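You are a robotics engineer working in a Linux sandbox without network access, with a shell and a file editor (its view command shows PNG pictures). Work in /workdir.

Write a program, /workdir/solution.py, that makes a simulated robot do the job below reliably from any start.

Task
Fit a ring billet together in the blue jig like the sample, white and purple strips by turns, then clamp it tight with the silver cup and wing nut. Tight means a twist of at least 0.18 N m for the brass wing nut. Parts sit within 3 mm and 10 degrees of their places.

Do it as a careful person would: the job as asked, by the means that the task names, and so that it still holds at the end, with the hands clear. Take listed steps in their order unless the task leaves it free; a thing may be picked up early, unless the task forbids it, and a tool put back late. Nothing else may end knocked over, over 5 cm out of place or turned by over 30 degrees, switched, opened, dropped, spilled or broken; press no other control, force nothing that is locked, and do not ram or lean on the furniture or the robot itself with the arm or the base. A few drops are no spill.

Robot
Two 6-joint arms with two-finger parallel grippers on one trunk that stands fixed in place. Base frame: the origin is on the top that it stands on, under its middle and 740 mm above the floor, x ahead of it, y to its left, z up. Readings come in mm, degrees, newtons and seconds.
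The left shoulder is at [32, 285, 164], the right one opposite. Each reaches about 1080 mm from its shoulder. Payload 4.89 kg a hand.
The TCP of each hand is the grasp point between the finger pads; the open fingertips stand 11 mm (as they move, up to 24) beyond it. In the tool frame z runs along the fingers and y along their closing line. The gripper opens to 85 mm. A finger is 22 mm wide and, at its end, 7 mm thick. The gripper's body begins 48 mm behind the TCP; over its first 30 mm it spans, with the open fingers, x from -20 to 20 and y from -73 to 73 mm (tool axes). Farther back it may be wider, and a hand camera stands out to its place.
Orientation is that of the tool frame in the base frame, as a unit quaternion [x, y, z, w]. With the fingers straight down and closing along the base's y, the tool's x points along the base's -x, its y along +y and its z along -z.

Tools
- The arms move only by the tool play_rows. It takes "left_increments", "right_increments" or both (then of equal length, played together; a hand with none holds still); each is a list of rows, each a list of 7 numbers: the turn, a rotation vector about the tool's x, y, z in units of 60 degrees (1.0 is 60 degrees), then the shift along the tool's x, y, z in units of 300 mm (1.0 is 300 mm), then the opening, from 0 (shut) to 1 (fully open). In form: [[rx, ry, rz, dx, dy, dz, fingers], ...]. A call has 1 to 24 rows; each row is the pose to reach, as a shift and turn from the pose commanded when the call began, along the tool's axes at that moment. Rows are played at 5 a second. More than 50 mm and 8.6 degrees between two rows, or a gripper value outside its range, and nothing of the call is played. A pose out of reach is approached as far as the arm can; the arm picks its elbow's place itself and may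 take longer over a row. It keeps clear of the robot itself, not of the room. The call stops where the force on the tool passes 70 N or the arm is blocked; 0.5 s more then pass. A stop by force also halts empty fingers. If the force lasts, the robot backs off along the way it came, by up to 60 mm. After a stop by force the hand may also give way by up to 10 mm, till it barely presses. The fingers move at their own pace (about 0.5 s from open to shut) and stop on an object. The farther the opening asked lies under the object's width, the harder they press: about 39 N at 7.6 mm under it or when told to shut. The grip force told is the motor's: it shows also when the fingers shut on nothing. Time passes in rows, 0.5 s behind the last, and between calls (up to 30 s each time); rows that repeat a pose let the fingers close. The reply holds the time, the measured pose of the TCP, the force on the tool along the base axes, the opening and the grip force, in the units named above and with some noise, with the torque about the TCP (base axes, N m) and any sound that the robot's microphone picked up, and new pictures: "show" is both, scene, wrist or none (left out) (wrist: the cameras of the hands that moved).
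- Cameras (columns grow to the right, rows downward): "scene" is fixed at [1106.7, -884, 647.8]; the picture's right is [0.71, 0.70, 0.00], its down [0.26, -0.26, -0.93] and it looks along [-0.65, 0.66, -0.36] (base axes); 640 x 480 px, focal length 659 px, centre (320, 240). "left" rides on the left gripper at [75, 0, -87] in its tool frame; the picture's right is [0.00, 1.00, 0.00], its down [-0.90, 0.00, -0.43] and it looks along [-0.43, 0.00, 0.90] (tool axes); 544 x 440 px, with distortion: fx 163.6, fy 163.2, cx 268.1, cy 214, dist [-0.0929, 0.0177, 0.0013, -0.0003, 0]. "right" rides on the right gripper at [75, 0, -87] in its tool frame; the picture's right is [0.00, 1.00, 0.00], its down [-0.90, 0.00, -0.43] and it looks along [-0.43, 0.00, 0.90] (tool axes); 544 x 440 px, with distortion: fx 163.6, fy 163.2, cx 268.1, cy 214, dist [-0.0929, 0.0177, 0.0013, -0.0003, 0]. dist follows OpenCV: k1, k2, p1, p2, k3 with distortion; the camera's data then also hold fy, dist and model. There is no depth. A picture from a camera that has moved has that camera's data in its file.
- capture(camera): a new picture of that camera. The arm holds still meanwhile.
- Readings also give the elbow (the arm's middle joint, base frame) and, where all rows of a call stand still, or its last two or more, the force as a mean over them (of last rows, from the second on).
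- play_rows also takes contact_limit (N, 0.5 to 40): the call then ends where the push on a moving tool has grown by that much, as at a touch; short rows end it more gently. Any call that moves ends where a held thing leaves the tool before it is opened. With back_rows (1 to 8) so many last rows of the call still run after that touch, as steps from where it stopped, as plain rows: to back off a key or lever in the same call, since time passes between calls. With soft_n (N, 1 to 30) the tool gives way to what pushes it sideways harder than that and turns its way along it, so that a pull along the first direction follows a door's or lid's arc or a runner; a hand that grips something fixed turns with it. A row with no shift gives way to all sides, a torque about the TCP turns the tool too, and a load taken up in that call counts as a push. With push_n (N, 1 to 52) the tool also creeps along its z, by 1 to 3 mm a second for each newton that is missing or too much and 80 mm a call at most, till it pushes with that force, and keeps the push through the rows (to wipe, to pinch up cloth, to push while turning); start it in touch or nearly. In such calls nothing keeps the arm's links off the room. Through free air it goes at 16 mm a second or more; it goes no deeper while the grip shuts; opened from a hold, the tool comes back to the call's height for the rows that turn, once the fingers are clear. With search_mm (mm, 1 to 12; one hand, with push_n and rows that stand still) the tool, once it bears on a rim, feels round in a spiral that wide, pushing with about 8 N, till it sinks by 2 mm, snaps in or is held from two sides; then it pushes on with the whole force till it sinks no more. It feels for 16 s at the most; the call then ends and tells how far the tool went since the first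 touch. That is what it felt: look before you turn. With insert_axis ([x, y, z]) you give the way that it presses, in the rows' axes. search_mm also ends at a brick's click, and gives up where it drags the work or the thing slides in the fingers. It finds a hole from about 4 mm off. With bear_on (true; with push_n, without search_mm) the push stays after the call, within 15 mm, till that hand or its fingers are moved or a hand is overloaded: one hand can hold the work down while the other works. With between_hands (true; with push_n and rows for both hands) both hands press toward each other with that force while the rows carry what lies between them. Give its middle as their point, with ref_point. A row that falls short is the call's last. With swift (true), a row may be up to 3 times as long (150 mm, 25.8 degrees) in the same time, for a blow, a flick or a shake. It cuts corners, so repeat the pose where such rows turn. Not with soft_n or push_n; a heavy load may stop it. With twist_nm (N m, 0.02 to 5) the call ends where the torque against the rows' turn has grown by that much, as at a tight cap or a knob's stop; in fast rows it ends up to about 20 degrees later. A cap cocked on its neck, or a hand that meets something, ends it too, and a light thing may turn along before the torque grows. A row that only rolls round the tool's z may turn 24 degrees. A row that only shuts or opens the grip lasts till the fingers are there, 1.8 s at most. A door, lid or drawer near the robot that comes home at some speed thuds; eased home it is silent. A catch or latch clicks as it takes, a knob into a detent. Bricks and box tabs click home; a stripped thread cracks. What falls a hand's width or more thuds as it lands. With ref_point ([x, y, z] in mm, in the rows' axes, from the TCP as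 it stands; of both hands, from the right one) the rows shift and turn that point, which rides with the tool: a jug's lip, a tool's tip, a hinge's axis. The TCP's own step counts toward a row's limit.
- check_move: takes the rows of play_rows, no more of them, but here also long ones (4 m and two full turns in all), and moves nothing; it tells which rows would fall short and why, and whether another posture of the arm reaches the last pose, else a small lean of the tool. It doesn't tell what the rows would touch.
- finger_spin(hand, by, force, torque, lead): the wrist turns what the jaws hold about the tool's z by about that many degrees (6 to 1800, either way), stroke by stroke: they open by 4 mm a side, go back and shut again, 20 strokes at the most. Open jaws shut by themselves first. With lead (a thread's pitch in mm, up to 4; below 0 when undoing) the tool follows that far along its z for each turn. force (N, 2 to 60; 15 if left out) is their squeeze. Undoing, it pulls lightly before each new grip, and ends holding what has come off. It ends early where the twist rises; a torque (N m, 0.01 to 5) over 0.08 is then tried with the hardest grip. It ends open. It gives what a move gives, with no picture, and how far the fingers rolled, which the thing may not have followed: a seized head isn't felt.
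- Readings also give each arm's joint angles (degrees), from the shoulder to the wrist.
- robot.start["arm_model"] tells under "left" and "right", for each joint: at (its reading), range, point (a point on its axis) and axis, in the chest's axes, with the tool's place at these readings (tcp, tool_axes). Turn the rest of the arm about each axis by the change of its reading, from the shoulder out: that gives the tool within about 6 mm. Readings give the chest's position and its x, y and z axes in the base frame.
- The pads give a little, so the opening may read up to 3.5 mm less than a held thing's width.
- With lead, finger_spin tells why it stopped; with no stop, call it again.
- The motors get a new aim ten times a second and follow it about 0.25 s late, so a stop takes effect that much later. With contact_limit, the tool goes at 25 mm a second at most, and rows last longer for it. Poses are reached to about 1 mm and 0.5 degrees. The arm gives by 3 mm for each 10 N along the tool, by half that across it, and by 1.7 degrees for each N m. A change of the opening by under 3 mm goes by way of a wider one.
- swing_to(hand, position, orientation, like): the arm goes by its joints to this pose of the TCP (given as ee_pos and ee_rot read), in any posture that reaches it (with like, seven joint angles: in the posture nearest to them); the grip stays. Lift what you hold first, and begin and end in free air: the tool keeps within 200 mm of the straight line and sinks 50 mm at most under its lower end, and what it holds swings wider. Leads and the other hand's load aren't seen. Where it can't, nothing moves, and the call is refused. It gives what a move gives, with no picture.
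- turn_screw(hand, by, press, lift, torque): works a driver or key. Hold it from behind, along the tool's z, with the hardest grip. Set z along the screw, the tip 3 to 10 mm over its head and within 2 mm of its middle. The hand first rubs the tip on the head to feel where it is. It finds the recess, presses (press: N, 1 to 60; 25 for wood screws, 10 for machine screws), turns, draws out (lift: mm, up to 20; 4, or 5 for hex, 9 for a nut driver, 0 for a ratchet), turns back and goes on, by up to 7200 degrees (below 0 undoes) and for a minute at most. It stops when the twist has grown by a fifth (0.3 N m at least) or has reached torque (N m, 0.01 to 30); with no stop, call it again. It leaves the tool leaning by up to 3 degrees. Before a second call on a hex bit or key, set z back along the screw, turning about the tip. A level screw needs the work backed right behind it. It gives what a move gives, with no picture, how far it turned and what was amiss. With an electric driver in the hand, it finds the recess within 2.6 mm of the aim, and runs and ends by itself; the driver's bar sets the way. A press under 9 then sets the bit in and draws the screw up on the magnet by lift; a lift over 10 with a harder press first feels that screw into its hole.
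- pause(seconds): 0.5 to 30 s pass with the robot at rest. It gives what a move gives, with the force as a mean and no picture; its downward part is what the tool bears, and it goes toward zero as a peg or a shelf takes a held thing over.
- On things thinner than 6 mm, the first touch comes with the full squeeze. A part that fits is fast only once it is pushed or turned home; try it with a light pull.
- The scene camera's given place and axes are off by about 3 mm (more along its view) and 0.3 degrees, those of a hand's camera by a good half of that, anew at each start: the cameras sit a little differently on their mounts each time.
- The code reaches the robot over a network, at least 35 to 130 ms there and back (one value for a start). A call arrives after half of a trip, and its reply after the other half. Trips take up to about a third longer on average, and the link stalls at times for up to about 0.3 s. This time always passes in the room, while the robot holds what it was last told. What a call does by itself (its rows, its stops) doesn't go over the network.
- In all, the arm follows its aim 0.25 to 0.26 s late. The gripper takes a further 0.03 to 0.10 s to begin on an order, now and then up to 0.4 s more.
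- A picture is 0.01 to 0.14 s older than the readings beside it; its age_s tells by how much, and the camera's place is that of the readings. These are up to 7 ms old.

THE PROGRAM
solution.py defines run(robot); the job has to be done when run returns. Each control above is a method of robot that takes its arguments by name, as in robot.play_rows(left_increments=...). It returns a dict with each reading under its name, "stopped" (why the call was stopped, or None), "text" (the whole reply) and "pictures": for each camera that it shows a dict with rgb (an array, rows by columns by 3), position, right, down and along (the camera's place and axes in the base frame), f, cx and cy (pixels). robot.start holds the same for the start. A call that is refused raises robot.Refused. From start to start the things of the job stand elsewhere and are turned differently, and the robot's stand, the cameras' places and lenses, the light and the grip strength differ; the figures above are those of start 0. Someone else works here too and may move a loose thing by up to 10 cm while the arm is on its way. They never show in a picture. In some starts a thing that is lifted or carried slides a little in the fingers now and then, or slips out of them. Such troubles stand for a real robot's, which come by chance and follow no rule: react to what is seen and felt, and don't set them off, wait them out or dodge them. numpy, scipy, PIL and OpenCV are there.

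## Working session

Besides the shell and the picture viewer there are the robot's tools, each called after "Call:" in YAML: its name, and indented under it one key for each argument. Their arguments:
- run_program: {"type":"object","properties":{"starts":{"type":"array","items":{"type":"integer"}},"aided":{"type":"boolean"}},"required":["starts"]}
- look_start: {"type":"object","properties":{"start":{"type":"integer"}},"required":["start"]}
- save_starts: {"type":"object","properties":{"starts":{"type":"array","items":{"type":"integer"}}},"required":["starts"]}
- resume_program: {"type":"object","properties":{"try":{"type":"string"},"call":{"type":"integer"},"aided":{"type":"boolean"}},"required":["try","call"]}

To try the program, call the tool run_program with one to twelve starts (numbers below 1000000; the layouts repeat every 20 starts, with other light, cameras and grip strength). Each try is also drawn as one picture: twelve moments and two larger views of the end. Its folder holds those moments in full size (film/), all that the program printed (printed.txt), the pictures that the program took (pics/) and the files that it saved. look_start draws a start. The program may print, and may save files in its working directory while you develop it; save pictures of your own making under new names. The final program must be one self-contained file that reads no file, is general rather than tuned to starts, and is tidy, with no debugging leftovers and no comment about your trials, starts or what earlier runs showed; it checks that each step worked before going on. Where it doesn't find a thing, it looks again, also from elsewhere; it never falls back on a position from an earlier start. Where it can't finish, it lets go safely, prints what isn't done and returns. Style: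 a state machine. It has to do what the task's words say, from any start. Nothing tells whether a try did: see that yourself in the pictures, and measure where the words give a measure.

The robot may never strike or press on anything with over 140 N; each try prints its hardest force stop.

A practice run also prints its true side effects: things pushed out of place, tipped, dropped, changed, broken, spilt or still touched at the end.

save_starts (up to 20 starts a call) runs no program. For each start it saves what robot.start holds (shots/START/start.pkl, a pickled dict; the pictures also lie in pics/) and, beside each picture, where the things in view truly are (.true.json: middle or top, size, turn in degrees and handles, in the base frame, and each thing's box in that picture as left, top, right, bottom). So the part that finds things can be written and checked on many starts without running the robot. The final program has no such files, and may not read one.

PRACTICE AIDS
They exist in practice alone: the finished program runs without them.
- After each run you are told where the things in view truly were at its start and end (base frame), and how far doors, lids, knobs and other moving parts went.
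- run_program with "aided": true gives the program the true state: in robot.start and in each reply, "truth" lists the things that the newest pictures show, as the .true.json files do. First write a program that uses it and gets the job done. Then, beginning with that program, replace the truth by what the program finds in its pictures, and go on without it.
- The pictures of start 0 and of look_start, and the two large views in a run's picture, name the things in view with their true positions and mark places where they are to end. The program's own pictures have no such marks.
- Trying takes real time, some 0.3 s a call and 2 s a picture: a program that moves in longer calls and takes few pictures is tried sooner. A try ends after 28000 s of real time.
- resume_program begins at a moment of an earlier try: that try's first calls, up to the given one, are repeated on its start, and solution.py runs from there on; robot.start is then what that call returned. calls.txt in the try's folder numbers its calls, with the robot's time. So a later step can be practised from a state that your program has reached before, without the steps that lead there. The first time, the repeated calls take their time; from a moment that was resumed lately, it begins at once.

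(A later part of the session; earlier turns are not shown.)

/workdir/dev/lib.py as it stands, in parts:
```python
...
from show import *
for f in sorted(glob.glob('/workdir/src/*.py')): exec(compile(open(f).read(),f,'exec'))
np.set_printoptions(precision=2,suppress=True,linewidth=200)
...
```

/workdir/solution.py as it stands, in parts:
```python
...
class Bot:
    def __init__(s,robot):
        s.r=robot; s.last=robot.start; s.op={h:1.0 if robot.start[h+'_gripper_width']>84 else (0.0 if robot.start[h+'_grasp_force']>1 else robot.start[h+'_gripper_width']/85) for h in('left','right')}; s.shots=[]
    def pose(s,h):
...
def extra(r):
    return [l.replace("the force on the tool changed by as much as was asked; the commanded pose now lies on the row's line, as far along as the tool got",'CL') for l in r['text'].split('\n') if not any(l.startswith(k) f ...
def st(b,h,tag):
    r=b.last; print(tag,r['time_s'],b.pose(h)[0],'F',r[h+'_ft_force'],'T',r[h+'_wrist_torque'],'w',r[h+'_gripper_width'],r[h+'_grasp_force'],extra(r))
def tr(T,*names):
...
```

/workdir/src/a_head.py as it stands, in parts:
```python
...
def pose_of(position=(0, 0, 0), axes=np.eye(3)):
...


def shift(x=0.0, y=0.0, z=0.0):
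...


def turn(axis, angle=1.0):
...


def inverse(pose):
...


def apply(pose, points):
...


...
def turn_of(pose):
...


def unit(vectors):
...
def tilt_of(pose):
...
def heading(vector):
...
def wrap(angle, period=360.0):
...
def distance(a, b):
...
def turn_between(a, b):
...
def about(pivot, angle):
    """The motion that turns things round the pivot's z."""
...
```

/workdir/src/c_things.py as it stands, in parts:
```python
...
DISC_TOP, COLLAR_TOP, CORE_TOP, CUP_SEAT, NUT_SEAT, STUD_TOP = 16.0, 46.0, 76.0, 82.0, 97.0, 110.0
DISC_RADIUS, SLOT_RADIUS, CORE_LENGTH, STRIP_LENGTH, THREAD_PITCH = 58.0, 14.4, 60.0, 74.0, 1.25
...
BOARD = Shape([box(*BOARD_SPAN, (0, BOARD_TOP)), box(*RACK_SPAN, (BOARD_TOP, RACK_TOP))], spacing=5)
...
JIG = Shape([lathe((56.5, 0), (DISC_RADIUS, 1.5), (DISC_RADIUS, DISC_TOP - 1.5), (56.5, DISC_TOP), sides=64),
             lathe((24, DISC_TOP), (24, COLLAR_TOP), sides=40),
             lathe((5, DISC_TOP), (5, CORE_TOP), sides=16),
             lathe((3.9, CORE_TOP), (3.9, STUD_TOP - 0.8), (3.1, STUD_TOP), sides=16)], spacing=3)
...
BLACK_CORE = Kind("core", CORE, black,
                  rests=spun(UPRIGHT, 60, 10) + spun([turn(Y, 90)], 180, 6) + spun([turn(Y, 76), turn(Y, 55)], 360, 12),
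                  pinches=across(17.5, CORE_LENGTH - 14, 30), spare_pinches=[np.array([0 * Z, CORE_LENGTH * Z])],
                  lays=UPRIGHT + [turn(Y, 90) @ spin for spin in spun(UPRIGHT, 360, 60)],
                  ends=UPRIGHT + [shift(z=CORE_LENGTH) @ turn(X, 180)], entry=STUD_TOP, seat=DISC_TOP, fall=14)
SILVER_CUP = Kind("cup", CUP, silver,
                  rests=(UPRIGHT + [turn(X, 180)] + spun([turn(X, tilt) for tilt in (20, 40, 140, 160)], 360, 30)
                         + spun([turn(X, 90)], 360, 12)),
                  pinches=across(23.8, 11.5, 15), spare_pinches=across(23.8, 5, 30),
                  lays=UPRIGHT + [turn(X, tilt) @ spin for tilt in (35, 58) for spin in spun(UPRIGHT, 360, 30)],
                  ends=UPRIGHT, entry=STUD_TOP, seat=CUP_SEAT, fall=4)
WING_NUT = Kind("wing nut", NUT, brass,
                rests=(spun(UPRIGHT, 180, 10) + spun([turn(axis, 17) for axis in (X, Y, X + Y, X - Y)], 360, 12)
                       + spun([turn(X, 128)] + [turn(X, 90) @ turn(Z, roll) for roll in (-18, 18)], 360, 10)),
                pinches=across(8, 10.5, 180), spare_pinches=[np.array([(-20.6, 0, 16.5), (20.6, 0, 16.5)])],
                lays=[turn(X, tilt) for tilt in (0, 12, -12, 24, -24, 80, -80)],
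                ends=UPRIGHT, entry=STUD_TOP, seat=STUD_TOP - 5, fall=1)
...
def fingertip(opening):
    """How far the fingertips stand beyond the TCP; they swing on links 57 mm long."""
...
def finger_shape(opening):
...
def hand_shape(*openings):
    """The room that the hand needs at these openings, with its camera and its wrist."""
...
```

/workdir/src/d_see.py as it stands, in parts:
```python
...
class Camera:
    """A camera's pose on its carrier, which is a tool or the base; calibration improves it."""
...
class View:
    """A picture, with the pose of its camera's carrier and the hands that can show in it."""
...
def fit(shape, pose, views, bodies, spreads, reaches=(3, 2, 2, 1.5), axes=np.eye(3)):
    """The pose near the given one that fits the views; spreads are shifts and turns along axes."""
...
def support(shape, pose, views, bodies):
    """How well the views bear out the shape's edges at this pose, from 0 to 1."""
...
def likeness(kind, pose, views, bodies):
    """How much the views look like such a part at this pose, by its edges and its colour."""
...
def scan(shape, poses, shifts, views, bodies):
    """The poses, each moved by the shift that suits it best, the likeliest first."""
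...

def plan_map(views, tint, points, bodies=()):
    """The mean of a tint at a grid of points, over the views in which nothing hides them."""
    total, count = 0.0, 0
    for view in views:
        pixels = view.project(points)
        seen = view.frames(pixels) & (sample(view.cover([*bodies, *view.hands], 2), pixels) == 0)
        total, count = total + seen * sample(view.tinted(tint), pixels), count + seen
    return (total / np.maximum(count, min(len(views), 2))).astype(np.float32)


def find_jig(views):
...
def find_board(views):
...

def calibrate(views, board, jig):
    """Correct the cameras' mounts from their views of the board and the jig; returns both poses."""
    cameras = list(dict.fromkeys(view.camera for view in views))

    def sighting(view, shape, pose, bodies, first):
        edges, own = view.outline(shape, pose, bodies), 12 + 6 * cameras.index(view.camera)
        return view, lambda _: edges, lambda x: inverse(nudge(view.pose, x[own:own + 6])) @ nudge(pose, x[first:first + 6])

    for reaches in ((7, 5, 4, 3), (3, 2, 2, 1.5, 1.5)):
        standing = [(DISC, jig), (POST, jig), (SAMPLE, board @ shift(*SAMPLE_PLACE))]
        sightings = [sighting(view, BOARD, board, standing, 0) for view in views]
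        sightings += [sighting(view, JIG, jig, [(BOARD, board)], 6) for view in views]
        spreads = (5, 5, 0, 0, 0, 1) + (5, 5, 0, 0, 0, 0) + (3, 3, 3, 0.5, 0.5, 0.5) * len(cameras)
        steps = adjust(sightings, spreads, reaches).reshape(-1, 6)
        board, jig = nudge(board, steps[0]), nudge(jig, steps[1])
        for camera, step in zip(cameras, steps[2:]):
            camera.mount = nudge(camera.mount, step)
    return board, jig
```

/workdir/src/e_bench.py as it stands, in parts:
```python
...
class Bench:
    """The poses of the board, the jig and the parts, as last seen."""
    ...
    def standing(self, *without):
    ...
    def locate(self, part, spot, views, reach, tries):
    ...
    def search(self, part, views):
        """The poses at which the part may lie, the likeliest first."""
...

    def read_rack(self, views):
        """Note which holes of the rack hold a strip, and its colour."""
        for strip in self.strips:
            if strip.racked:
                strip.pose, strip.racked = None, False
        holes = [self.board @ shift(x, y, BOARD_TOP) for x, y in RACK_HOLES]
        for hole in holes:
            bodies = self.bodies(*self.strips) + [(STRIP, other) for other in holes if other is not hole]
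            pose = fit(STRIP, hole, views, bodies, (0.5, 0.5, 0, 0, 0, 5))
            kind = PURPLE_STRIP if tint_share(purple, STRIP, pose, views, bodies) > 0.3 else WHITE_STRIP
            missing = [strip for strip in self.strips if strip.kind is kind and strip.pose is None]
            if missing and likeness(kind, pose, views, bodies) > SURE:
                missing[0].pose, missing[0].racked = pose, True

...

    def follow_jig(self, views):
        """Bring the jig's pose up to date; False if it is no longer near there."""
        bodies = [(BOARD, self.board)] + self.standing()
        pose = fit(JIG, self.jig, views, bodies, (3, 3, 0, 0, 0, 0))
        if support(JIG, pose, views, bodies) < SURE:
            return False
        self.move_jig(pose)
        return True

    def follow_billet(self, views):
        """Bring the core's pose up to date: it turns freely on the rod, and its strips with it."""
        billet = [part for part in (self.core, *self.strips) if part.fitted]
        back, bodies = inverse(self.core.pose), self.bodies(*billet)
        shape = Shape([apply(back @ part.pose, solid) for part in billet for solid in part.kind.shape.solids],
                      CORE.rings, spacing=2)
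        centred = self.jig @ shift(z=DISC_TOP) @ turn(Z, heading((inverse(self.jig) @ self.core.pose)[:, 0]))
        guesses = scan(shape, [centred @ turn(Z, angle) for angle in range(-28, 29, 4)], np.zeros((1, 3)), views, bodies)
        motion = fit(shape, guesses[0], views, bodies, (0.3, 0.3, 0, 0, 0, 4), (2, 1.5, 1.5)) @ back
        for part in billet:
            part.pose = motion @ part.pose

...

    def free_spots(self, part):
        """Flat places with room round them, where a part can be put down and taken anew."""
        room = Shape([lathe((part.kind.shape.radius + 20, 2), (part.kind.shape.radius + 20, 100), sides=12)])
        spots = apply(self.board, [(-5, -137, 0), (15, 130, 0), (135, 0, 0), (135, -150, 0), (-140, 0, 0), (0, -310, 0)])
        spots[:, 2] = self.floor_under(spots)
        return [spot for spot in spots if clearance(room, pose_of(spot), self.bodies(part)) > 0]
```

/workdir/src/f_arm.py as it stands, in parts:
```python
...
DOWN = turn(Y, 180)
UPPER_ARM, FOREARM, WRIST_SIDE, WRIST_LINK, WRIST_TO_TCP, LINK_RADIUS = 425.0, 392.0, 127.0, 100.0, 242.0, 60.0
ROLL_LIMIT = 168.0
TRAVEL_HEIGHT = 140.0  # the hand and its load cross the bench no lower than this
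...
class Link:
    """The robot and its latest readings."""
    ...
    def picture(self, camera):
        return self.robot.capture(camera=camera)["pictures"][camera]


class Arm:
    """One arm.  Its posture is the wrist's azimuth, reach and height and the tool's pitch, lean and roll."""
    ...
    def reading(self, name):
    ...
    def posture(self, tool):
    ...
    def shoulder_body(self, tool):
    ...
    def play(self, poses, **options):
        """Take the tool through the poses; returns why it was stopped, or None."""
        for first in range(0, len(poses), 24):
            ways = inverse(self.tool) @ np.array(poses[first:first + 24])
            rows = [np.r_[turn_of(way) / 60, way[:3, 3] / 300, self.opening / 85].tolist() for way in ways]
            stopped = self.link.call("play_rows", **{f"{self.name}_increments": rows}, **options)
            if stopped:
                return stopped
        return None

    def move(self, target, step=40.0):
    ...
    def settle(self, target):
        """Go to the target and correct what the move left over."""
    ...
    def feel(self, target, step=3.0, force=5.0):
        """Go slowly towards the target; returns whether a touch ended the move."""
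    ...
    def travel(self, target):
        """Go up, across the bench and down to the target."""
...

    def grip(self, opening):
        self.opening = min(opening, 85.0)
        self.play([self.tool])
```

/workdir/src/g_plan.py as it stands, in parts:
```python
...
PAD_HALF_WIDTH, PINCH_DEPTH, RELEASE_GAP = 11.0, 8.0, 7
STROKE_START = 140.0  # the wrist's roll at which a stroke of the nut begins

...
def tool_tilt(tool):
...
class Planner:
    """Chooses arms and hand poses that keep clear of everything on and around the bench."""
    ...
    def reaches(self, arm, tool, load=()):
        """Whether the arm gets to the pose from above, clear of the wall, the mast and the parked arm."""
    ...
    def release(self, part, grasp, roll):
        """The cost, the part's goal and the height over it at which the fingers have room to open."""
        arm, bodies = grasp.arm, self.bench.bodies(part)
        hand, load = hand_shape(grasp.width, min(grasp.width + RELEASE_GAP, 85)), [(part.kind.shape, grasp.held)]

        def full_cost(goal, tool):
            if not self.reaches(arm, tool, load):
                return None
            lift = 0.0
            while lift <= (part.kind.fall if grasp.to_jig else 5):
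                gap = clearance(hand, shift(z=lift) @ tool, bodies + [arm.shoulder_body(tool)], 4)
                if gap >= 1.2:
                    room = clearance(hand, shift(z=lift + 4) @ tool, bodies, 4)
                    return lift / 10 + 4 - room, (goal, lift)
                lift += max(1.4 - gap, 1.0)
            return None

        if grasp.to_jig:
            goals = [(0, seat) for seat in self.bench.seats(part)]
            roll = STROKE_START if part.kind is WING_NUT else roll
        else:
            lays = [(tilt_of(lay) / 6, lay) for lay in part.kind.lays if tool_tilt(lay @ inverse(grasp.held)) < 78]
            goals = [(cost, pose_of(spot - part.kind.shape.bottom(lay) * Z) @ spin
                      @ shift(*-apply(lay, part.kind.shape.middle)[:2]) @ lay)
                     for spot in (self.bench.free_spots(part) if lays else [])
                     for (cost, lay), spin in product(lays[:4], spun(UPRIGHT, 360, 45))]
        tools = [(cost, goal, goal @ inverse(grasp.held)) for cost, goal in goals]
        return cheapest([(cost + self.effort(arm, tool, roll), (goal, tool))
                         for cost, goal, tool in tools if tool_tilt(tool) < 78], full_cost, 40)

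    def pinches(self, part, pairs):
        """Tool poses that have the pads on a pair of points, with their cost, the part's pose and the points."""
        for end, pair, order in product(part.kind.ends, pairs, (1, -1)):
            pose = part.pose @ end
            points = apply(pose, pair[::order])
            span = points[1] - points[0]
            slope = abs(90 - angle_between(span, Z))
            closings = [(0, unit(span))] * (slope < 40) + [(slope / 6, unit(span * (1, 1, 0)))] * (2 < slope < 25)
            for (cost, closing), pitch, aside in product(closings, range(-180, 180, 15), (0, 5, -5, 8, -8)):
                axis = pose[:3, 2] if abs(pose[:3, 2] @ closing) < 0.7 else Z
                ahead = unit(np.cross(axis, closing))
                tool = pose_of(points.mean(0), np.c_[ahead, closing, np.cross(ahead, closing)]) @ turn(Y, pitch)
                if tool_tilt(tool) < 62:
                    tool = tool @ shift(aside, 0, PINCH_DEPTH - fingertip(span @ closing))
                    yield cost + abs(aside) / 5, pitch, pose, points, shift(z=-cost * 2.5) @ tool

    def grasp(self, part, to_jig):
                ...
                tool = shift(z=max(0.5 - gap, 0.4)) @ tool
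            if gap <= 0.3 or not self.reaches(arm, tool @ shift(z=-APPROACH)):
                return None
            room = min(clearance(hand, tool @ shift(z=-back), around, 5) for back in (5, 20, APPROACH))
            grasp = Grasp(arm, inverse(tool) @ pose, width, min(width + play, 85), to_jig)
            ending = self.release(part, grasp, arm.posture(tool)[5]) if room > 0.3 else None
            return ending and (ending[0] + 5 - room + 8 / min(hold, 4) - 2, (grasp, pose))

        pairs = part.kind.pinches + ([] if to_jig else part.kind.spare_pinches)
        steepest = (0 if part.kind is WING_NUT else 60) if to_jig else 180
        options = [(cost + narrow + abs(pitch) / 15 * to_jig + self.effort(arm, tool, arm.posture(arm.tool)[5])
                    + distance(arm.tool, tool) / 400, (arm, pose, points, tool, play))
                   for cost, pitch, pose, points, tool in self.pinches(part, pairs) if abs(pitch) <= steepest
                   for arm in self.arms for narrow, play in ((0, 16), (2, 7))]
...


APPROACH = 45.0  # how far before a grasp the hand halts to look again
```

```bash
cd /workdir && python3 - <<'EOF'
def sub(f,*pairs):
    s=open('/workdir/src/'+f).read()
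    for a,b in pairs:
        assert a in s,(f,a)
        s=s.replace(a,b)
    open('/workdir/src/'+f,'w').write(s)
sub('f_arm.py',("425.0, 392.0, 127.0","425.0, 392.0, 133.0"))
sub('g_plan.py',("lays = [(tilt_of(lay) / 6, lay) for lay in part.kind.lays if tool_tilt(lay @ inverse(grasp.held)) < 78]",
 "lays = [(((tilt_of(lay) - tilt_of(part.kind.lays[0])) / 15) ** 2, lay)\n                    for lay in part.kind.lays if tool_tilt(lay @ inverse(grasp.held)) < 78]"),
 ("def pinches(self, part, pairs):","def pinches(self, part, to_jig):"),
 ("        for end, pair, order in product","        pairs = part.kind.pinches + ([] if to_jig else part.kind.spare_pinches)\n        for end, pair, order in product"),
 ("* (2 < slope < 25)","* (2 < slope < 25 and not to_jig)"),
 ("        pairs = part.kind.pinches + ([] if to_jig else part.kind.spare_pinches)\n        steepest","        steepest"),
 ("self.pinches(part, pairs)","self.pinches(part, to_jig)"),
 ("APPROACH = 45.0  # how far before a grasp the hand halts to look again\n\n\n",""),
 ("STROKE_START = 140.0","APPROACH = 45.0       # how far before a grasp the hand halts to look again\nSTROKE_START = 140.0"))
sub('c_things.py',("entry=STUD_TOP, seat=CUP_SEAT","entry=STUD_TOP - 8, seat=CUP_SEAT"))
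sub('d_see.py',("def plan_map(",'''def locate_held(kind, pose, tool, views, bodies):
    """The likeness and the pose of a held part, which may have slid and swung between the pads."""
    pinch = tool @ shift(z=14) @ turn(X, 90)
    swings = [about(pinch, angle) @ pose for angle in range(-36, 37, 3)]
    slides = np.array(list(product(np.arange(-9, 10, 1.5), [0], np.arange(-6, 16, 1.5)))) @ tool[:3, :3].T
    found = []
    for guess, slack, trust in [(pose, 0.4, 1.0)] + [(guess, 3, 0.9) for guess in scan(kind.shape, swings, slides, views, bodies)[:3]]:
        guess = fit(kind.shape, guess, views, bodies, (slack, 0.3, slack, 0.4, 2 * slack, 2), axes=tool[:3, :3])
        found.append((trust * likeness(kind, guess, views, bodies), guess))
    return max(found, key=lambda entry: entry[0])


def plan_map('''))
sub('e_bench.py',("    def free_spots(",'''    def find_in_jig(self, part, views):
        """The likeness and the pose of the part in a seat of the jig, or straight above one."""
        shape, bodies = part.kind.shape, self.bodies(part)
        seats = {WING_NUT: self.seats(part)[:12], BLACK_CORE: self.seats(part)[:4], SILVER_CUP: self.seats(part)[:1]}
        rises = np.arange(-9, 7, 2.0) if part.kind is WING_NUT else np.arange(0, part.kind.entry - part.kind.seat, 3.0)
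        guesses = [shift(z=rise) @ seat for seat in seats.get(part.kind, self.seats(part)[::4]) for rise in rises]
        poses = [fit(shape, guess, views, bodies, (0.5, 0.5, 2, 0.5, 0.5, 5), (2, 1.5, 1.5))
                 for guess in scan(shape, guesses, np.zeros((1, 3)), views, bodies)[:6]]
        return max(((likeness(part.kind, pose, views, bodies), pose) for pose in poses), key=lambda entry: entry[0])

    def free_spots('''))
EOF
cat > src/h_job.py <<'EOF'
# ---------------------------------------------------------------------------------------------
# The job, as a state machine: each state is a method of Job that returns the next state.
# ---------------------------------------------------------------------------------------------

TWIST_NEEDED, TWIST_WANTED = 0.18, 0.30  # N m
WING_ROOM = 52.0                         # an opening at which the fingers pass round the nut's wings
MOST_SETBACKS = 10
SURVEY_STATIONS = ((365, 185, 303), (440, 300, 240), (420, 30, 240), (300, -120, 240))
CALIBRATION_STATIONS = ((-75, 45, 0), (-10, 90, 25), (10, -40, -15), (75, 45, 0), (40, 90, 15), (-40, 90, 15))


class State(Enum):
    CALIBRATE = auto()
    SURVEY = auto()
    CHOOSE = auto()
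    FIND = auto()
    PICK = auto()
    PUT_DOWN = auto()
    AIM = auto()
    INSERT = auto()
    CHECK = auto()
    PRESS = auto()
    START_NUT = auto()
    SCREW = auto()
    TIGHTEN = auto()
    INSPECT = auto()
    WITHDRAW = auto()
    END = auto()


class Job:
    def __init__(self, robot):
        self.link, self.bench = Link(robot), Bench()
        self.arms = [Arm(self.link, name) for name in HANDS]
        self.planner = Planner(self.bench, self.arms)
        pictures = robot.start["pictures"]
        self.cameras = {arm.name: Camera(pictures[arm.name], arm.tool) for arm in self.arms}
        self.cameras["scene"] = Camera(pictures["scene"], np.eye(4))
        self.arm, self.part = self.arms[0], self.bench.core
        self.grasp = self.goal = None
        self.views = []
        self.surveys = self.misses = 0
        self.twist = 0.0

    def run(self):
        state = State.CALIBRATE
        while state is not State.END:
            try:
                state = getattr(self, state.name.lower())()
            except self.link.robot.Refused as refusal:
                state = State.END if state is State.WITHDRAW else self.setback(
                    f"a move was refused ({refusal})", State.PUT_DOWN if self.holding() else State.SURVEY)
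        undone = [f"a {part.kind.name} is not in place" for part in self.bench.parts if not part.fitted]
        undone += ["the wing nut is not tight"] * (self.twist < TWIST_NEEDED)
        print("Not done: " + "; ".join(undone) if undone else f"Done: billet clamped with {self.twist:.2f} N m")

    # Helpers ---------------------------------------------------------------------------------

    def setback(self, what, remedy):
        print(f"{self.part.kind.name}: {what}")
        self.part.setbacks += 1
        return remedy if self.part.setbacks <= MOST_SETBACKS else State.WITHDRAW

    def go(self, arm, tool):
        """Park the other arm and take this one to the pose; returns whether it got there."""
        for other in self.arms:
            if other is not arm:
                other.travel(other.parked)
        self.arm = arm
        arm.travel(tool)
        return distance(arm.tool, tool) < 8 and turn_between(arm.tool, tool) < 4

    def holding(self):
        if self.arm.load and self.arm.width < 0.5 * self.grasp.width:
            self.arm.load = []
        return bool(self.arm.load)

    def look(self, arm=None):
        """A view from the arm's camera, or else from the scene camera."""
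        name, carrier = (arm.name, arm.tool) if arm else ("scene", np.eye(4))
        hands = [each.shoulder_body(each.tool) for each in self.arms]
        hands += ([(finger_shape(round(arm.width)), arm.tool)] if arm
                  else [(hand_shape(round(each.width)), each.tool) for each in self.arms])
        return View(self.link.picture(name), self.cameras[name], carrier, hands, self.bench.floor_under)

    def look_closely(self, spot):
        views = []
        for aside in (50, -50):
            viewpoint = self.planner.viewpoint(spot, (170, 200, 240, 300), aside, self.arms)
            if viewpoint and self.go(*viewpoint):
                views.append(self.look(self.arm))
        return views + [self.look()]

    def look_at_jig(self):
        """Views from the hand and the scene camera, with the jig's pose brought up to date by them."""
        self.views = [self.look(self.arm), self.look()]
        return self.bench.follow_jig(self.views)

    def let_go(self, opening):
        self.arm.grip(opening)
        self.arm.load = []
        self.arm.move(self.arm.tool @ shift(z=-APPROACH), step=15.0)

    def lost(self, what):
        self.part.pose, self.part.racked, self.part.fitted = None, False, False
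        return self.setback(what, State.SURVEY)

    def take_stock(self, views):
        """Find the strips in the rack and every part whose place is unknown."""
        self.views = views
        self.bench.read_rack(views)
        for part in self.bench.parts:
            if part.pose is None:
                part.pose = next(iter(self.bench.search(part, views)), None)

    # States ----------------------------------------------------------------------------------

    def calibrate(self):
        """Find the board and the jig, and calibrate the cameras by looking at them from several sides."""
        bench, views = self.bench, []
        ahead, outward, height = SURVEY_STATIONS[self.part.setbacks % 3]
        for arm in self.arms:
            self.go(arm, shift(ahead, -arm.inward * outward, height) @ DOWN)
            views.append(self.look(arm))
            bench.board, bench.jig = find_board(views), find_jig(views)
            if bench.board is None or bench.jig is None:
                return self.setback("the board and the jig are not in sight", State.CALIBRATE)
            facing = pose_of(bench.jig[:3, 3]) @ turn(Z, heading(bench.jig[:3, 3] - arm.shoulder) / 2)
            tools = [facing @ turn(Z, yaw) @ shift(beyond, 0, 160) @ turn(Y, pitch) @ DOWN
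                     for yaw, beyond, pitch in CALIBRATION_STATIONS]
            for tool in [tool for tool in tools if self.planner.reaches(arm, tool)][:4]:
                self.go(arm, tool)
                views.append(self.look(arm))
        views.append(self.look())
        bench.board, bench.jig = calibrate(views, bench.board, bench.jig)
        if min(support(JIG, bench.jig, [view], [(BOARD, bench.board)]) for view in views) < SURE:
            return self.setback("the pictures disagree about the jig", State.CALIBRATE)
        self.take_stock(views)
        return State.CHOOSE

    def survey(self):
        """Look over the whole bench again, each time from elsewhere."""
        bench, views = self.bench, []
        ahead, outward, height = SURVEY_STATIONS[self.surveys % len(SURVEY_STATIONS)]
        self.surveys += 1
        for arm in sorted(self.arms, key=lambda arm: arm is not self.arm):
            for tool in (shift(75, 0, 190) @ bench.jig @ DOWN, shift(ahead, -arm.inward * outward, height) @ DOWN):
                if self.planner.reaches(arm, tool) and self.go(arm, tool):
                    views.append(self.look(arm))
        views.append(self.look())
        if not bench.follow_jig(views):
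            return self.setback("the jig is not in sight", State.SURVEY)
        self.take_stock(views)
        return State.CHOOSE

    def choose(self):
        """Take up the next part: the core, white and purple strips by turns, the cup, the nut."""
        part = next((part for part in self.bench.parts if not part.fitted), None)
        if part is None:
            return State.INSPECT
        if part is not self.part:
            self.part, self.surveys, self.misses = part, 0, 0
        return State.PICK if part.racked else State.FIND

    def find(self):
        """Look closely where the part seems to be, and then round about."""
        part = self.part
        for _ in range(2):
            if part.pose is not None:
                spot = apply(part.pose, part.kind.shape.middle)
                self.views = self.look_closely(spot)
                score, part.pose = self.bench.locate(part, spot, self.views, 0.55 * part.kind.shape.radius, tries=8)
                if score > SURE:
                    return State.PICK
                part.pose = next(iter(self.bench.search(part, self.views)), None)
        return self.lost("not found")

    def pick(self):
        part, shape = self.part, self.part.kind.shape
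        plan = self.planner.grasp(part, to_jig=True) or self.planner.grasp(part, to_jig=False)
        if plan is None:
            return self.lost("no room to grasp it")
        self.grasp, part.pose = plan
        arm, on_part, bodies = self.grasp.arm, inverse(self.grasp.held), self.bench.bodies(part)
        arm.opening = self.grasp.opening
        if not self.go(arm, part.pose @ on_part @ shift(z=-APPROACH)):
            return self.lost("the hand did not get to it")

        view = self.look(arm)
        part.pose = fit(shape, part.pose, [view] + ([] if part.racked else self.views), bodies, (1, 1, 0, 0, 0, 3))
        if likeness(part.kind, part.pose, [view], bodies) < SURE / 2:
            part.racked = False
            return self.setback("it is no longer there", State.FIND)
        tool = part.pose @ on_part
        arm.settle(tool @ shift(z=-30))
        if arm.feel(tool, step=4.0) and distance(arm.tool, tool) > 4:
            self.let_go(arm.opening)
            return self.lost("the fingers met something on the way to it")
        arm.grip(0.0)
        if abs(arm.width - self.grasp.width) > 4:
            self.let_go(self.grasp.opening)
            part.racked = False
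            return self.setback("the grasp missed", State.FIND)

        arm.load, part.pose, part.racked = [(shape, self.grasp.held)], None, False
        arm.move(shift(z=30) @ arm.tool, step=10.0)
        return State.AIM if self.grasp.to_jig else State.PUT_DOWN

    def put_down(self):
        """Put the held part on a free spot, upright if it can stand, to be grasped anew."""
        arm, part = self.arm, self.part
        self.grasp.to_jig = False
        plan = self.planner.release(part, self.grasp, arm.posture(arm.tool)[5])
        if plan is None:
            return self.setback("no room to put it down", State.WITHDRAW)
        goal = plan[1][0]
        tool = goal @ inverse(self.grasp.held)
        self.go(arm, shift(z=20) @ tool)
        if self.holding():
            arm.feel(shift(z=-1) @ tool, step=2.0, force=3.0)
        if not self.holding():
            return self.lost("it slipped out of the fingers")
        self.let_go(self.grasp.width + RELEASE_GAP)
        part.pose = goal
        return self.setback("put down for a better grasp", State.FIND)

    def aim(self):
        """Carry the part over the jig, and see how it lies in the fingers and where its seat is."""
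        arm, part, grasp, bench = self.arm, self.part, self.grasp, self.bench
        for looks in range(5):
            plan = self.planner.release(part, grasp, arm.posture(arm.tool)[5])
            if plan is None:
                break
            seat, lift = plan[1]
            self.goal = shift(z=lift) @ seat
            hover = shift(z=TRAVEL_HEIGHT - seat[2, 3]) @ seat @ inverse(grasp.held)
            if looks and distance(arm.tool, hover) < 10 and turn_between(arm.tool, hover) < 8:
                return State.INSERT
            self.go(arm, hover)
            if not self.holding():
                return self.lost("it slipped out of the fingers")
            part.pose = arm.tool @ grasp.held
            if not self.look_at_jig():
                break
            score, pose = locate_held(part.kind, part.pose, arm.tool, self.views, bench.bodies(part))
            if score > SURE / 2:
                part.pose, grasp.held = pose, inverse(arm.tool) @ pose
                arm.load = [(part.kind.shape, grasp.held)]
            if part in bench.strips:
                bench.follow_billet(self.views)
        return State.PUT_DOWN

    def insert(self):
        """Lower the part into its seat by touch."""
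        arm, kind, held, bench = self.arm, self.part.kind, self.grasp.held, self.bench
        tool = self.goal @ inverse(held)
        over = max(kind.entry, DISC_TOP + STRIP_LENGTH) + 6
        arm.move(shift(z=STUD_TOP + 12 - bench.height(self.goal)) @ tool)
        arm.settle(shift(z=over - bench.height(self.goal)) @ tool)
        if self.holding():
            arm.feel(tool, step=2.0 if kind is WING_NUT else 3.0)
        entered = bench.height(arm.tool @ held) < kind.entry - 3
        if self.holding() and not entered and self.misses:
            arm.play([arm.tool] * 2, push_n=8, search_mm=3, insert_axis=(-arm.tool[2, :3]).tolist())
            entered = bench.height(arm.tool @ held) < kind.entry - 3
        if not self.holding():
            self.let_go(self.grasp.width + RELEASE_GAP)
            return self.setback("it slipped out of the fingers", State.CHECK)
        if kind is WING_NUT:
            return State.START_NUT
        if not entered:
            self.misses += 1
            return self.setback("it missed its seat", State.AIM)
        self.let_go(self.grasp.width + RELEASE_GAP)
        return State.CHECK

    def check(self):
        """See whether the part sits home in the jig."""
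        part, bench = self.part, self.bench
        part.pose = None
        if not self.look_at_jig():
            return self.lost("the jig is not in sight")
        if part in bench.strips:
            bench.follow_billet(self.views)
        score, part.pose = bench.find_in_jig(part, self.views)
        if score < SURE * 0.6:
            return self.lost("it is not in the jig")
        if part is bench.nut:
            return State.SCREW
        if bench.height(part.pose) > part.kind.seat + 2.5:
            return self.setback("it stands proud", State.PRESS)
        part.pose[2, 3] = bench.jig[2, 3] + part.kind.seat
        part.fitted = True
        print(f"{part.kind.name}: in place")
        return State.CHOOSE

    def press(self):
        """Push a part that stands proud home with the fingertips."""
        arm, part = self.arm, self.part
        opening, top = (0 if part in self.bench.strips else 14), part.kind.shape.corners[:, 2].max()
        outward = unit((part.pose - self.bench.jig)[:3, 3] * (1, 1, 0)) * (opening == 0)
        spot = part.pose[:3, 3] + 5 * outward + (top + fingertip(opening)) * Z
        tool = min((pose_of(spot) @ turn(Z, heading(outward) + yaw) @ DOWN for yaw in (0, 180)),
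                   key=lambda tool: abs(arm.posture(tool)[5]))
        home = shift(z=part.kind.seat - self.bench.height(part.pose)) @ tool
        arm.opening = opening
        self.go(arm, shift(z=15) @ tool)
        arm.settle(shift(z=8) @ tool)
        arm.feel(shift(z=-2) @ home, force=12.0)
        part.fitted = abs(arm.tool[2, 3] - home[2, 3]) < 2.5
        self.let_go(opening)
        if not part.fitted:
            return State.CHECK
        part.pose[2, 3] = self.bench.jig[2, 3] + part.kind.seat
        return State.CHOOSE

    def start_nut(self):
        """Turn the nut under a light push till it sinks onto the stud."""
        arm, nut, bench = self.arm, self.part, self.bench
        arm.play([about(bench.jig, -angle) @ arm.tool for angle in range(8, 185, 8)], push_n=4, twist_nm=0.25)
        pose = arm.tool @ self.grasp.held
        if not self.holding():
            self.let_go(WING_ROOM)
            return self.setback("it slipped out of the fingers", State.CHECK)
        if bench.height(pose) > STUD_TOP - 3:
            self.misses += 1
            arm.feel(shift(z=10) @ arm.tool)
            return self.setback("it did not take the thread", State.AIM)
        self.let_go(WING_ROOM)
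        return State.CHECK

    def grip_nut(self):
        """Take hold of the nut's hub with the wrist wound back; returns whether the hub is in the fingers."""
        arm, nut, jig = self.arm, self.part, self.bench.jig
        height = max(self.bench.height(nut.pose), NUT_SEAT) + 3.5 + fingertip(16)
        tool = pose_of(jig[:3, 3] + height * Z) @ turn(Z, heading(nut.pose[:, 0])) @ DOWN
        roll = wrap(arm.posture(tool)[5] - (ROLL_LIMIT - 90), 180) + ROLL_LIMIT - 90
        arm.roll(roll - arm.posture(arm.tool)[5])
        tool = about(jig, roll - arm.posture(tool)[5]) @ tool
        if distance(arm.tool, tool) > 5:
            arm.feel(tool, step=5.0)
        arm.settle(tool)
        arm.grip(0.0)
        return abs(arm.width - 16) < 3

    def screw(self):
        """Give the nut half a turn."""
        arm, nut, bench = self.arm, self.part, self.bench
        if not self.grip_nut() or bench.height(nut.pose) < NUT_SEAT - 3:
            self.let_go(WING_ROOM)
            return self.setback("it does not run down as it should", State.CHECK)
        before = arm.posture(arm.tool)[5]
        stopped = arm.roll(-180, push_n=4, twist_nm=0.2)
        turned = before - arm.posture(arm.tool)[5]
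        nut.pose = shift(z=-THREAD_PITCH * turned / 360) @ about(bench.jig, -turned) @ nut.pose
        if stopped:
            return State.TIGHTEN
        arm.grip(WING_ROOM)
        return State.SCREW

    def tighten(self):
        """Turn on in small steps, reading the steady twist after each."""
        arm, nut, twists = self.arm, self.part, []
        while arm.posture(arm.tool)[5] > 5 - ROLL_LIMIT:
            arm.play([arm.tool @ turn(Z, 5)] * 5)
            nut.pose = about(self.bench.jig, -5) @ nut.pose
            twists.append(arm.reading("wrist_torque")[2])
            if twists[-1] >= TWIST_WANTED or sum(twist > TWIST_NEEDED + 0.05 for twist in twists) >= 4:
                self.twist, nut.fitted = twists[-1], True
                self.let_go(WING_ROOM)
                return State.INSPECT
        self.let_go(WING_ROOM)
        return self.setback("not tight at the end of the stroke", State.CHECK)

    def inspect(self):
        """See that the nut is tight down on the cup, not jammed above it."""
        nut = self.bench.nut
        self.look_at_jig()
        score, nut.pose = self.bench.find_in_jig(nut, self.views)
        nut.fitted = score > SURE * 0.6 and abs(self.bench.height(nut.pose) - NUT_SEAT) < 3
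        return State.WITHDRAW

    def withdraw(self):
        """Put down what is still held, and take both hands clear."""
        if self.holding():
            self.put_down()
        for arm in sorted(self.arms, key=lambda arm: arm is not self.arm):
            arm.travel(arm.parked)
        return State.END


def run(robot):
    Job(robot).run()
EOF
python3 - <<'EOF'
s=open('/workdir/src/f_arm.py').read()
s=s.replace("    def grip(self, opening):",'''    def roll(self, angle, **options):
        """Turn the tool about its own axis; a positive angle is anticlockwise as seen from the wrist."""
        count = int(abs(angle) // 23) + 1
        return self.play([self.tool @ turn(Z, -angle * (i + 1) / count) for i in range(count)], **options)

    def grip(self, opening):''')
open('/workdir/src/f_arm.py','w').write(s)
EOF
cat > dev/hook.py <<'EOF'


# ---- dev hook (not part of the final program) ----
import pickle as _pk, time as _t, builtins as _b, traceback as _tb, os as _os
np.set_printoptions(precision=1, suppress=True, linewidth=220)
_LOG = None
def L(*a):
    _b.print(*a, file=_LOG, flush=True)
def print(*a):
    L('##', *a); _b.print(*a) if not str(a[0]).endswith('in place') or str(a[0]).startswith('Not') else None
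class Rec:
    def __init__(s, robot):
        s._r = robot; s.start = robot.start; s.Refused = robot.Refused; s.n = 0; s.truth = robot.start.get('truth', []); s.f = open('rec.pkl', 'wb'); s.put('start', {}, robot.start)
    def put(s, name, k, r):
        r = dict(r); r['pictures'] = {c: dict(p, rgb=cv2.imencode('.png', np.asarray(p['rgb']))[1]) for c, p in (r.get('pictures') or {}).items()}
        _pk.dump((name, k, r), s.f); s.f.flush()
    def __getattr__(s, name):
        def f(**k):
            r = getattr(s._r, name)(**k); s.n += 1; s.put(name, k, r); note(s, name, k, r)
            return r
        return f
def note(s, name, k, r):
    if r.get('truth'): s.truth = r['truth']
    if name == 'play_rows':
        h = 'left' if 'left_increments' in k else 'right'; o = {a: b for a, b in k.items() if 'incr' not in a}
        ex = [l[:110] for l in r['text'].split('\n') if not l.startswith(('time_s', 'left', 'right', 'chest')) and 'as much as was asked' not in l]
        if o or r['stopped'] or any('rows' not in l[:24] for l in ex) or abs(r[h + '_wrist_torque'][2]) > .08 or np.linalg.norm(r[h + '_ft_force']) > 4:
            L('     c%d' % s.n, h[0], r[h + '_ee_pos'], 'F', r[h + '_ft_force'], 'Tz', r[h + '_wrist_torque'][2], 'w', r[h + '_gripper_width'], o, 'STOP' if r['stopped'] else '', ex)
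def ps(kind, p):
    if p is None: return 'None'
    c = apply(p, kind.shape.middle); s = '%s tilt %.1f yaw %.1f' % (c, tilt_of(p), heading(p[:, 0]))
    T = [t for t in _R.truth if kind.name.split()[0] in t['name'].split()]
    if T:
        t = min(T, key=lambda t: np.linalg.norm(c - t['centre'])); s += ' | err %s tilt %s yaw %s' % (c - t['centre'], t['tilt'], t['yaw'])
    return s
def _wrap(owner, name, after):
    f = owner[name] if isinstance(owner, dict) else getattr(owner, name)
    def g(*a, **k):
        t0 = _t.process_time(); r = f(*a, **k); m = after(r, *a, **k)
        if m: L('   ', name, m, '(%.1fs)' % (_t.process_time() - t0))
        return r
    owner.__setitem__(name, g) if isinstance(owner, dict) else setattr(owner, name, g)
def _state(name):
    f = getattr(Job, name)
    def g(self):
        L('%s %s c%d t=%.0f real=%.0f cpu=%.0f' % (name.upper(), self.part.kind.name, _R.n, self.link.readings.get('time_s', -1), _t.time() - _T0, _t.process_time())); return f(self)
    setattr(Job, name, g)
def instrument():
    for st in State:
        if st is not State.END: _state(st.name.lower())
    _wrap(Bench, 'locate', lambda r, b, part, *a, **k: '%s %.2f %s' % (part.kind.name, r[0], ps(part.kind, r[1])))
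    _wrap(Bench, 'find_in_jig', lambda r, b, part, *a, **k: '%.2f h=%.1f %s' % (r[0], b.height(r[1]), ps(part.kind, r[1])))
    _wrap(Bench, 'follow_billet', lambda r, b, *a: ps(BLACK_CORE, b.core.pose))
    _wrap(Bench, 'follow_jig', lambda r, b, v: '%s %s %.2f' % (r, b.jig[:3, 3], support(JIG, b.jig, v, [(BOARD, b.board)] + b.standing())))
    _wrap(Bench, 'read_rack', lambda r, b, *a: str([p.kind.name[0] for p in b.strips if p.racked]))
    _wrap(globals(), 'locate_held', lambda r, kind, pose, tool, *a: '%.2f d=%s %s %s' % (r[0], (inverse(tool) @ r[1] - inverse(tool) @ pose)[:3, 3], turn_of(inverse(tool) @ r[1] @ inverse(pose) @ tool), ps(kind, r[1])))
    _wrap(globals(), 'calibrate', lambda r, v, *a: '%s %s %s' % (r[0][:2, 3], r[1][:2, 3], ' '.join('%.2f' % support(JIG, r[1], [x], [(BOARD, r[0])]) for x in v)))
    _wrap(Planner, 'grasp', lambda r, pl, part, to_jig: 'none' if r is None else '%s jig=%s w=%s/%s at %s pitch %.0f posture %s' % (r[0].arm.name, to_jig, r[0].width, r[0].opening, inverse(r[0].held)[:3, 3], tool_tilt(inverse(r[0].held)), r[0].arm.posture(r[1] @ inverse(r[0].held))))
_T0 = _t.time()
def run(robot):
    global _LOG, _R
    _LOG = open('log.txt', 'w'); _R = Rec(robot); instrument()
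    try: (globals().get('trial') or (lambda r: Job(r).run()))(_R)
    except Exception: L(_tb.format_exc()); _b.print(_tb.format_exc()[-300:])
EOF
cat > mk.sh <<'EOF'
#!/bin/bash
# mk.sh [dev [extra.py]] : build solution.py
cd /workdir; cat src/*.py > solution.py
[ "$1" = dev ] && cat dev/hook.py $2 >> solution.py
python3 -m py_compile solution.py && wc -l solution.py; rm -rf __pycache__
EOF
cat > dev/ed.py <<'EOF'
def sub(f,*pairs):
    f='/workdir/'+(f if '/' in f else 'src/'+f); s=open(f).read()
    for a,b in pairs:
        assert s.count(a)>=1,(f,a)
        s=s.replace(a,b)
    open(f,'w').write(s)
def between(f,a,b,new):
    f='/workdir/'+(f if '/' in f else 'src/'+f); s=open(f).read(); i=s.index(a); j=s.index(b,i+1) if b else len(s)
    open(f,'w').write(s[:i]+new+s[j:])
EOF
chmod +x mk.sh; ./mk.sh dev
```

```text
1584 solution.py
```

Call:
run_program:
  starts: [40,41,42,45]
  aided: true

```text
start 40: the program ran to its end; ended at 595 s after 359 calls; force stops 1, the hardest at 70 N; side effects: none; picture: runs/011_start40/film.png
truly, at the start (base frame, mm): blue billet jig middle [298.0, -3.0, 64.0], turned -135.0 degrees; slotted black core middle [138.0, -140.0, 30.0], turned -146.0 degrees; white maple strip middle [304.0, -195.0, 46.0], turned 90.0 degrees; purple purpleheart strip middle [304.0, -150.0, 46.0], turned 90.0 degrees; white maple strip middle [250.0, -150.0, 46.0], turned 90.0 degrees; purple purpleheart strip middle [304.0, -105.0, 46.0], turned 90.0 degrees; white maple strip middle [250.0, -105.0, 46.0], turned 90.0 degrees; purple purpleheart strip middle [250.0, -195.0, 46.0], turned 90.0 degrees; silver clamp cup middle [397.0, 172.0, 8.0], turned -118.0 degrees; brass wing nut middle [248.0, 335.0, 10.0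], turned 169.0 degrees; glued sample billet middle [232.0, 210.0, 46.0], turned 90.0 degrees; ring billet board middle [282.0, 10.0, 16.0], turned 90.0 degrees
truly, at the end (base frame, mm): blue billet jig middle [298.0, -3.0, 64.0], turned -135.0 degrees; slotted black core middle [298.0, -3.0, 55.0], turned -158.0 degrees; white maple strip middle [300.0, 11.0, 62.0], turned 82.0 degrees; purple purpleheart strip middle [312.0, 2.0, 62.0], turned 19.0 degrees; white maple strip middle [310.0, -12.0, 62.0], turned 142.0 degrees; purple purpleheart strip middle [287.0, 5.0, 62.0], turned 53.0 degrees; silver clamp cup middle [298.0, -3.0, 98.0], turned -149.0 degrees; brass wing nut middle [248.0, 335.0, 10.0], turned 169.0 degrees; glued sample billet middle [232.0, 210.0, 46.0], turned 90.0 degrees; knurled brass bolt middle [182.0, 251.0, -236.0], turned 90.0 degrees; checked ring middle [182.0, 188.0, -239.0], turned 90.0 degrees; ring billet board middle [282.0, 10.0, 16.0], turned 90.0 degrees; black ring middle [182.0, 125.0, -240.0], turned 90.0 degrees
core: it is no longer there
core: put down for a better grasp
purple strip: it missed its seat
purple strip: it is not in the jig
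purple strip: it missed its seat
purple strip: it missed its seat
purple strip: it is not in the jig
purple strip: it stands proud
  return _methods._mean(a, axis=axis, dtype=dtype,
  ret = ret.dtype.type(ret / rcount)
    slices_having_nans = np.isnan(arr[-1, ...])
                                  ~~~^^^^^^^^^
IndexError: index -1 is out of bounds for axis 0 with size 0

start 41: the program ran to its end; ended at 224 s after 125 calls; force stops 0; side effects: none; picture: runs/011_start41/film.png
truly, at the start (base frame, mm): blue billet jig middle [282.0, 60.0, 64.0], turned 90.0 degrees; slotted black core middle [420.0, 235.0, 30.0], turned -111.0 degrees; white maple strip middle [304.0, -145.0, 46.0], turned 90.0 degrees; purple purpleheart strip middle [304.0, -100.0, 46.0], turned 90.0 degrees; white maple strip middle [250.0, -100.0, 46.0], turned 90.0 degrees; purple purpleheart strip middle [304.0, -55.0, 46.0], turned 90.0 degrees; white maple strip middle [250.0, -55.0, 46.0], turned 90.0 degrees; purple purpleheart strip middle [250.0, -145.0, 46.0], turned 90.0 degrees; silver clamp cup middle [452.0, 133.0, 8.0], turned -89.0 degrees; brass wing nut middle [352.0, 274.0, 19.0], turned -41.0 degrees
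truly, at the end (base frame, mm): blue billet jig middle [282.0, 60.0, 64.0], turned 90.0 degrees; slotted black core middle [282.0, 60.0, 55.0], turned -135.0 degrees; white maple strip middle [304.0, -145.0, 46.0], turned 90.0 degrees; purple purpleheart strip middle [304.0, -100.0, 46.0], turned 90.0 degrees; white maple strip middle [250.0, -100.0, 46.0], turned 90.0 degrees; purple purpleheart strip middle [304.0, -55.0, 46.0], turned 90.0 degrees; white maple strip middle [250.0, -55.0, 46.0], turned 90.0 degrees; purple purpleheart strip middle [250.0, -145.0, 46.0], turned 90.0 degrees; silver clamp cup middle [452.0, 133.0, 8.0], turned -89.0 degrees; brass wing nut middle [352.0, 274.0, 19.0], turned -41.0 degrees
white strip: it is no longer there
white strip: it is no longer there
white strip: it is no longer there
white strip: it is no longer there
white strip: it is no longer there
white strip: it is no longer there
white strip: it is no longer there
white strip: it is no longer there
white strip: it is no longer there
white strip: it is no longer there
white strip: it is no longer there
Not done: a white strip is not in place; a purple strip is not in place; a white strip is not in place; a purple strip is not in place; a white strip is not in place; a purple strip is not in place; a cup is not in place; a wing nut is not in place; the wing nut is not tight

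start 42: the program ran to its end; ended at 1139 s after 366 calls; force stops 0; side effects: none; picture: runs/011_start42/film.png
truly, at the start (base frame, mm): blue billet jig middle [206.0, -47.0, 64.0], turned 45.0 degrees; slotted black core middle [373.0, -228.0, 30.0], turned 100.0 degrees; white maple strip middle [254.0, -245.0, 46.0], turned 90.0 degrees; purple purpleheart strip middle [254.0, -200.0, 46.0], turned 90.0 degrees; white maple strip middle [200.0, -200.0, 46.0], turned 90.0 degrees; purple purpleheart strip middle [254.0, -155.0, 46.0], turned 90.0 degrees; white maple strip middle [200.0, -155.0, 46.0], turned 90.0 degrees; purple purpleheart strip middle [200.0, -245.0, 46.0], turned 90.0 degrees; silver clamp cup middle [274.0, 72.0, 17.0], turned 90.0 degrees; brass wing nut middle [397.0, 143.0, 10.0], turned -163.0 degrees; ring billet board middle [232.0, -40.0, 16.0], turned 90.0 degrees; glued sample billet middle [182.0, 160.0, 46.0], turned 90.0 degrees
truly, at the end (base frame, mm): blue billet jig middle [206.0, -47.0, 64.0], turned 45.0 degrees; slotted black core middle [206.0, -47.0, 55.0], turned 144.0 degrees; purple purpleheart strip middle [219.0, -41.0, 62.0], turned 114.0 degrees; white maple strip middle [217.0, -55.0, 62.0], turned 53.0 degrees; purple purpleheart strip middle [204.0, -61.0, 62.0], turned 80.0 degrees; purple purpleheart strip middle [200.0, -245.0, 46.0], turned 90.0 degrees; silver clamp cup middle [274.0, 72.0, 17.0], turned 90.0 degrees; brass wing nut middle [397.0, 143.0, 10.0], turned -163.0 degrees
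white strip: it is not in the jig
white strip: not found
white strip: no room to grasp it
white strip: no room to grasp it
white strip: not found
white strip: no room to grasp it
white strip: not found
white strip: not found
white strip: not found
white strip: not found
white strip: not found
white strip: not found
Not done: a white strip is not in place; a purple strip is not in place; a cup is not in place; a wing nut is not in place; the wing nut is not tight

start 45: the program ran to its end; ended at 272 s after 149 calls; force stops 0; side effects: none; picture: runs/011_start45/film.png
truly, at the start (base frame, mm): blue billet jig middle [332.0, 60.0, 64.0], turned 90.0 degrees; slotted black core middle [193.0, 122.0, 18.0], turned 3.0 degrees; white maple strip middle [354.0, -145.0, 46.0], turned 90.0 degrees; purple purpleheart strip middle [354.0, -100.0, 46.0], turned 90.0 degrees; white maple strip middle [300.0, -100.0, 46.0], turned 90.0 degrees; purple purpleheart strip middle [354.0, -55.0, 46.0], turned 90.0 degrees; white maple strip middle [300.0, -55.0, 46.0], turned 90.0 degrees; purple purpleheart strip middle [300.0, -145.0, 46.0], turned 90.0 degrees; silver clamp cup middle [490.0, 135.0, 8.0], turned -40.0 degrees; brass wing nut middle [510.0, 216.0, 10.0], turned 85.0 degrees; glued sample billet middle [282.0, 260.0, 46.0], turned 90.0 degrees
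truly, at the end (base frame, mm): blue billet jig middle [332.0, 60.0, 64.0], turned 90.0 degrees; slotted black core middle [332.0, 60.0, 55.0], turned -116.0 degrees; white maple strip middle [354.0, -145.0, 46.0], turned 90.0 degrees; purple purpleheart strip middle [354.0, -100.0, 46.0], turned 90.0 degrees; white maple strip middle [300.0, -100.0, 46.0], turned 90.0 degrees; purple purpleheart strip middle [354.0, -55.0, 46.0], turned 90.0 degrees; white maple strip middle [300.0, -55.0, 46.0], turned 90.0 degrees; purple purpleheart strip middle [300.0, -145.0, 46.0], turned 90.0 degrees; silver clamp cup middle [490.0, 135.0, 8.0], turned -40.0 degrees; brass wing nut middle [510.0, 216.0, 10.0], turned 85.0 degrees
white strip: it is no longer there
white strip: it is no longer there
white strip: the grasp missed
white strip: it is no longer there
white strip: it is no longer there
white strip: the grasp missed
white strip: it is no longer there
white strip: it is no longer there
white strip: the grasp missed
white strip: the grasp missed
white strip: it is no longer there
Not done: a white strip is not in place; a purple strip is not in place; a white strip is not in place; a purple strip is not in place; a white strip is not in place; a purple strip is not in place; a cup is not in place; a wing nut is not in place; the wing nut is not tight
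```

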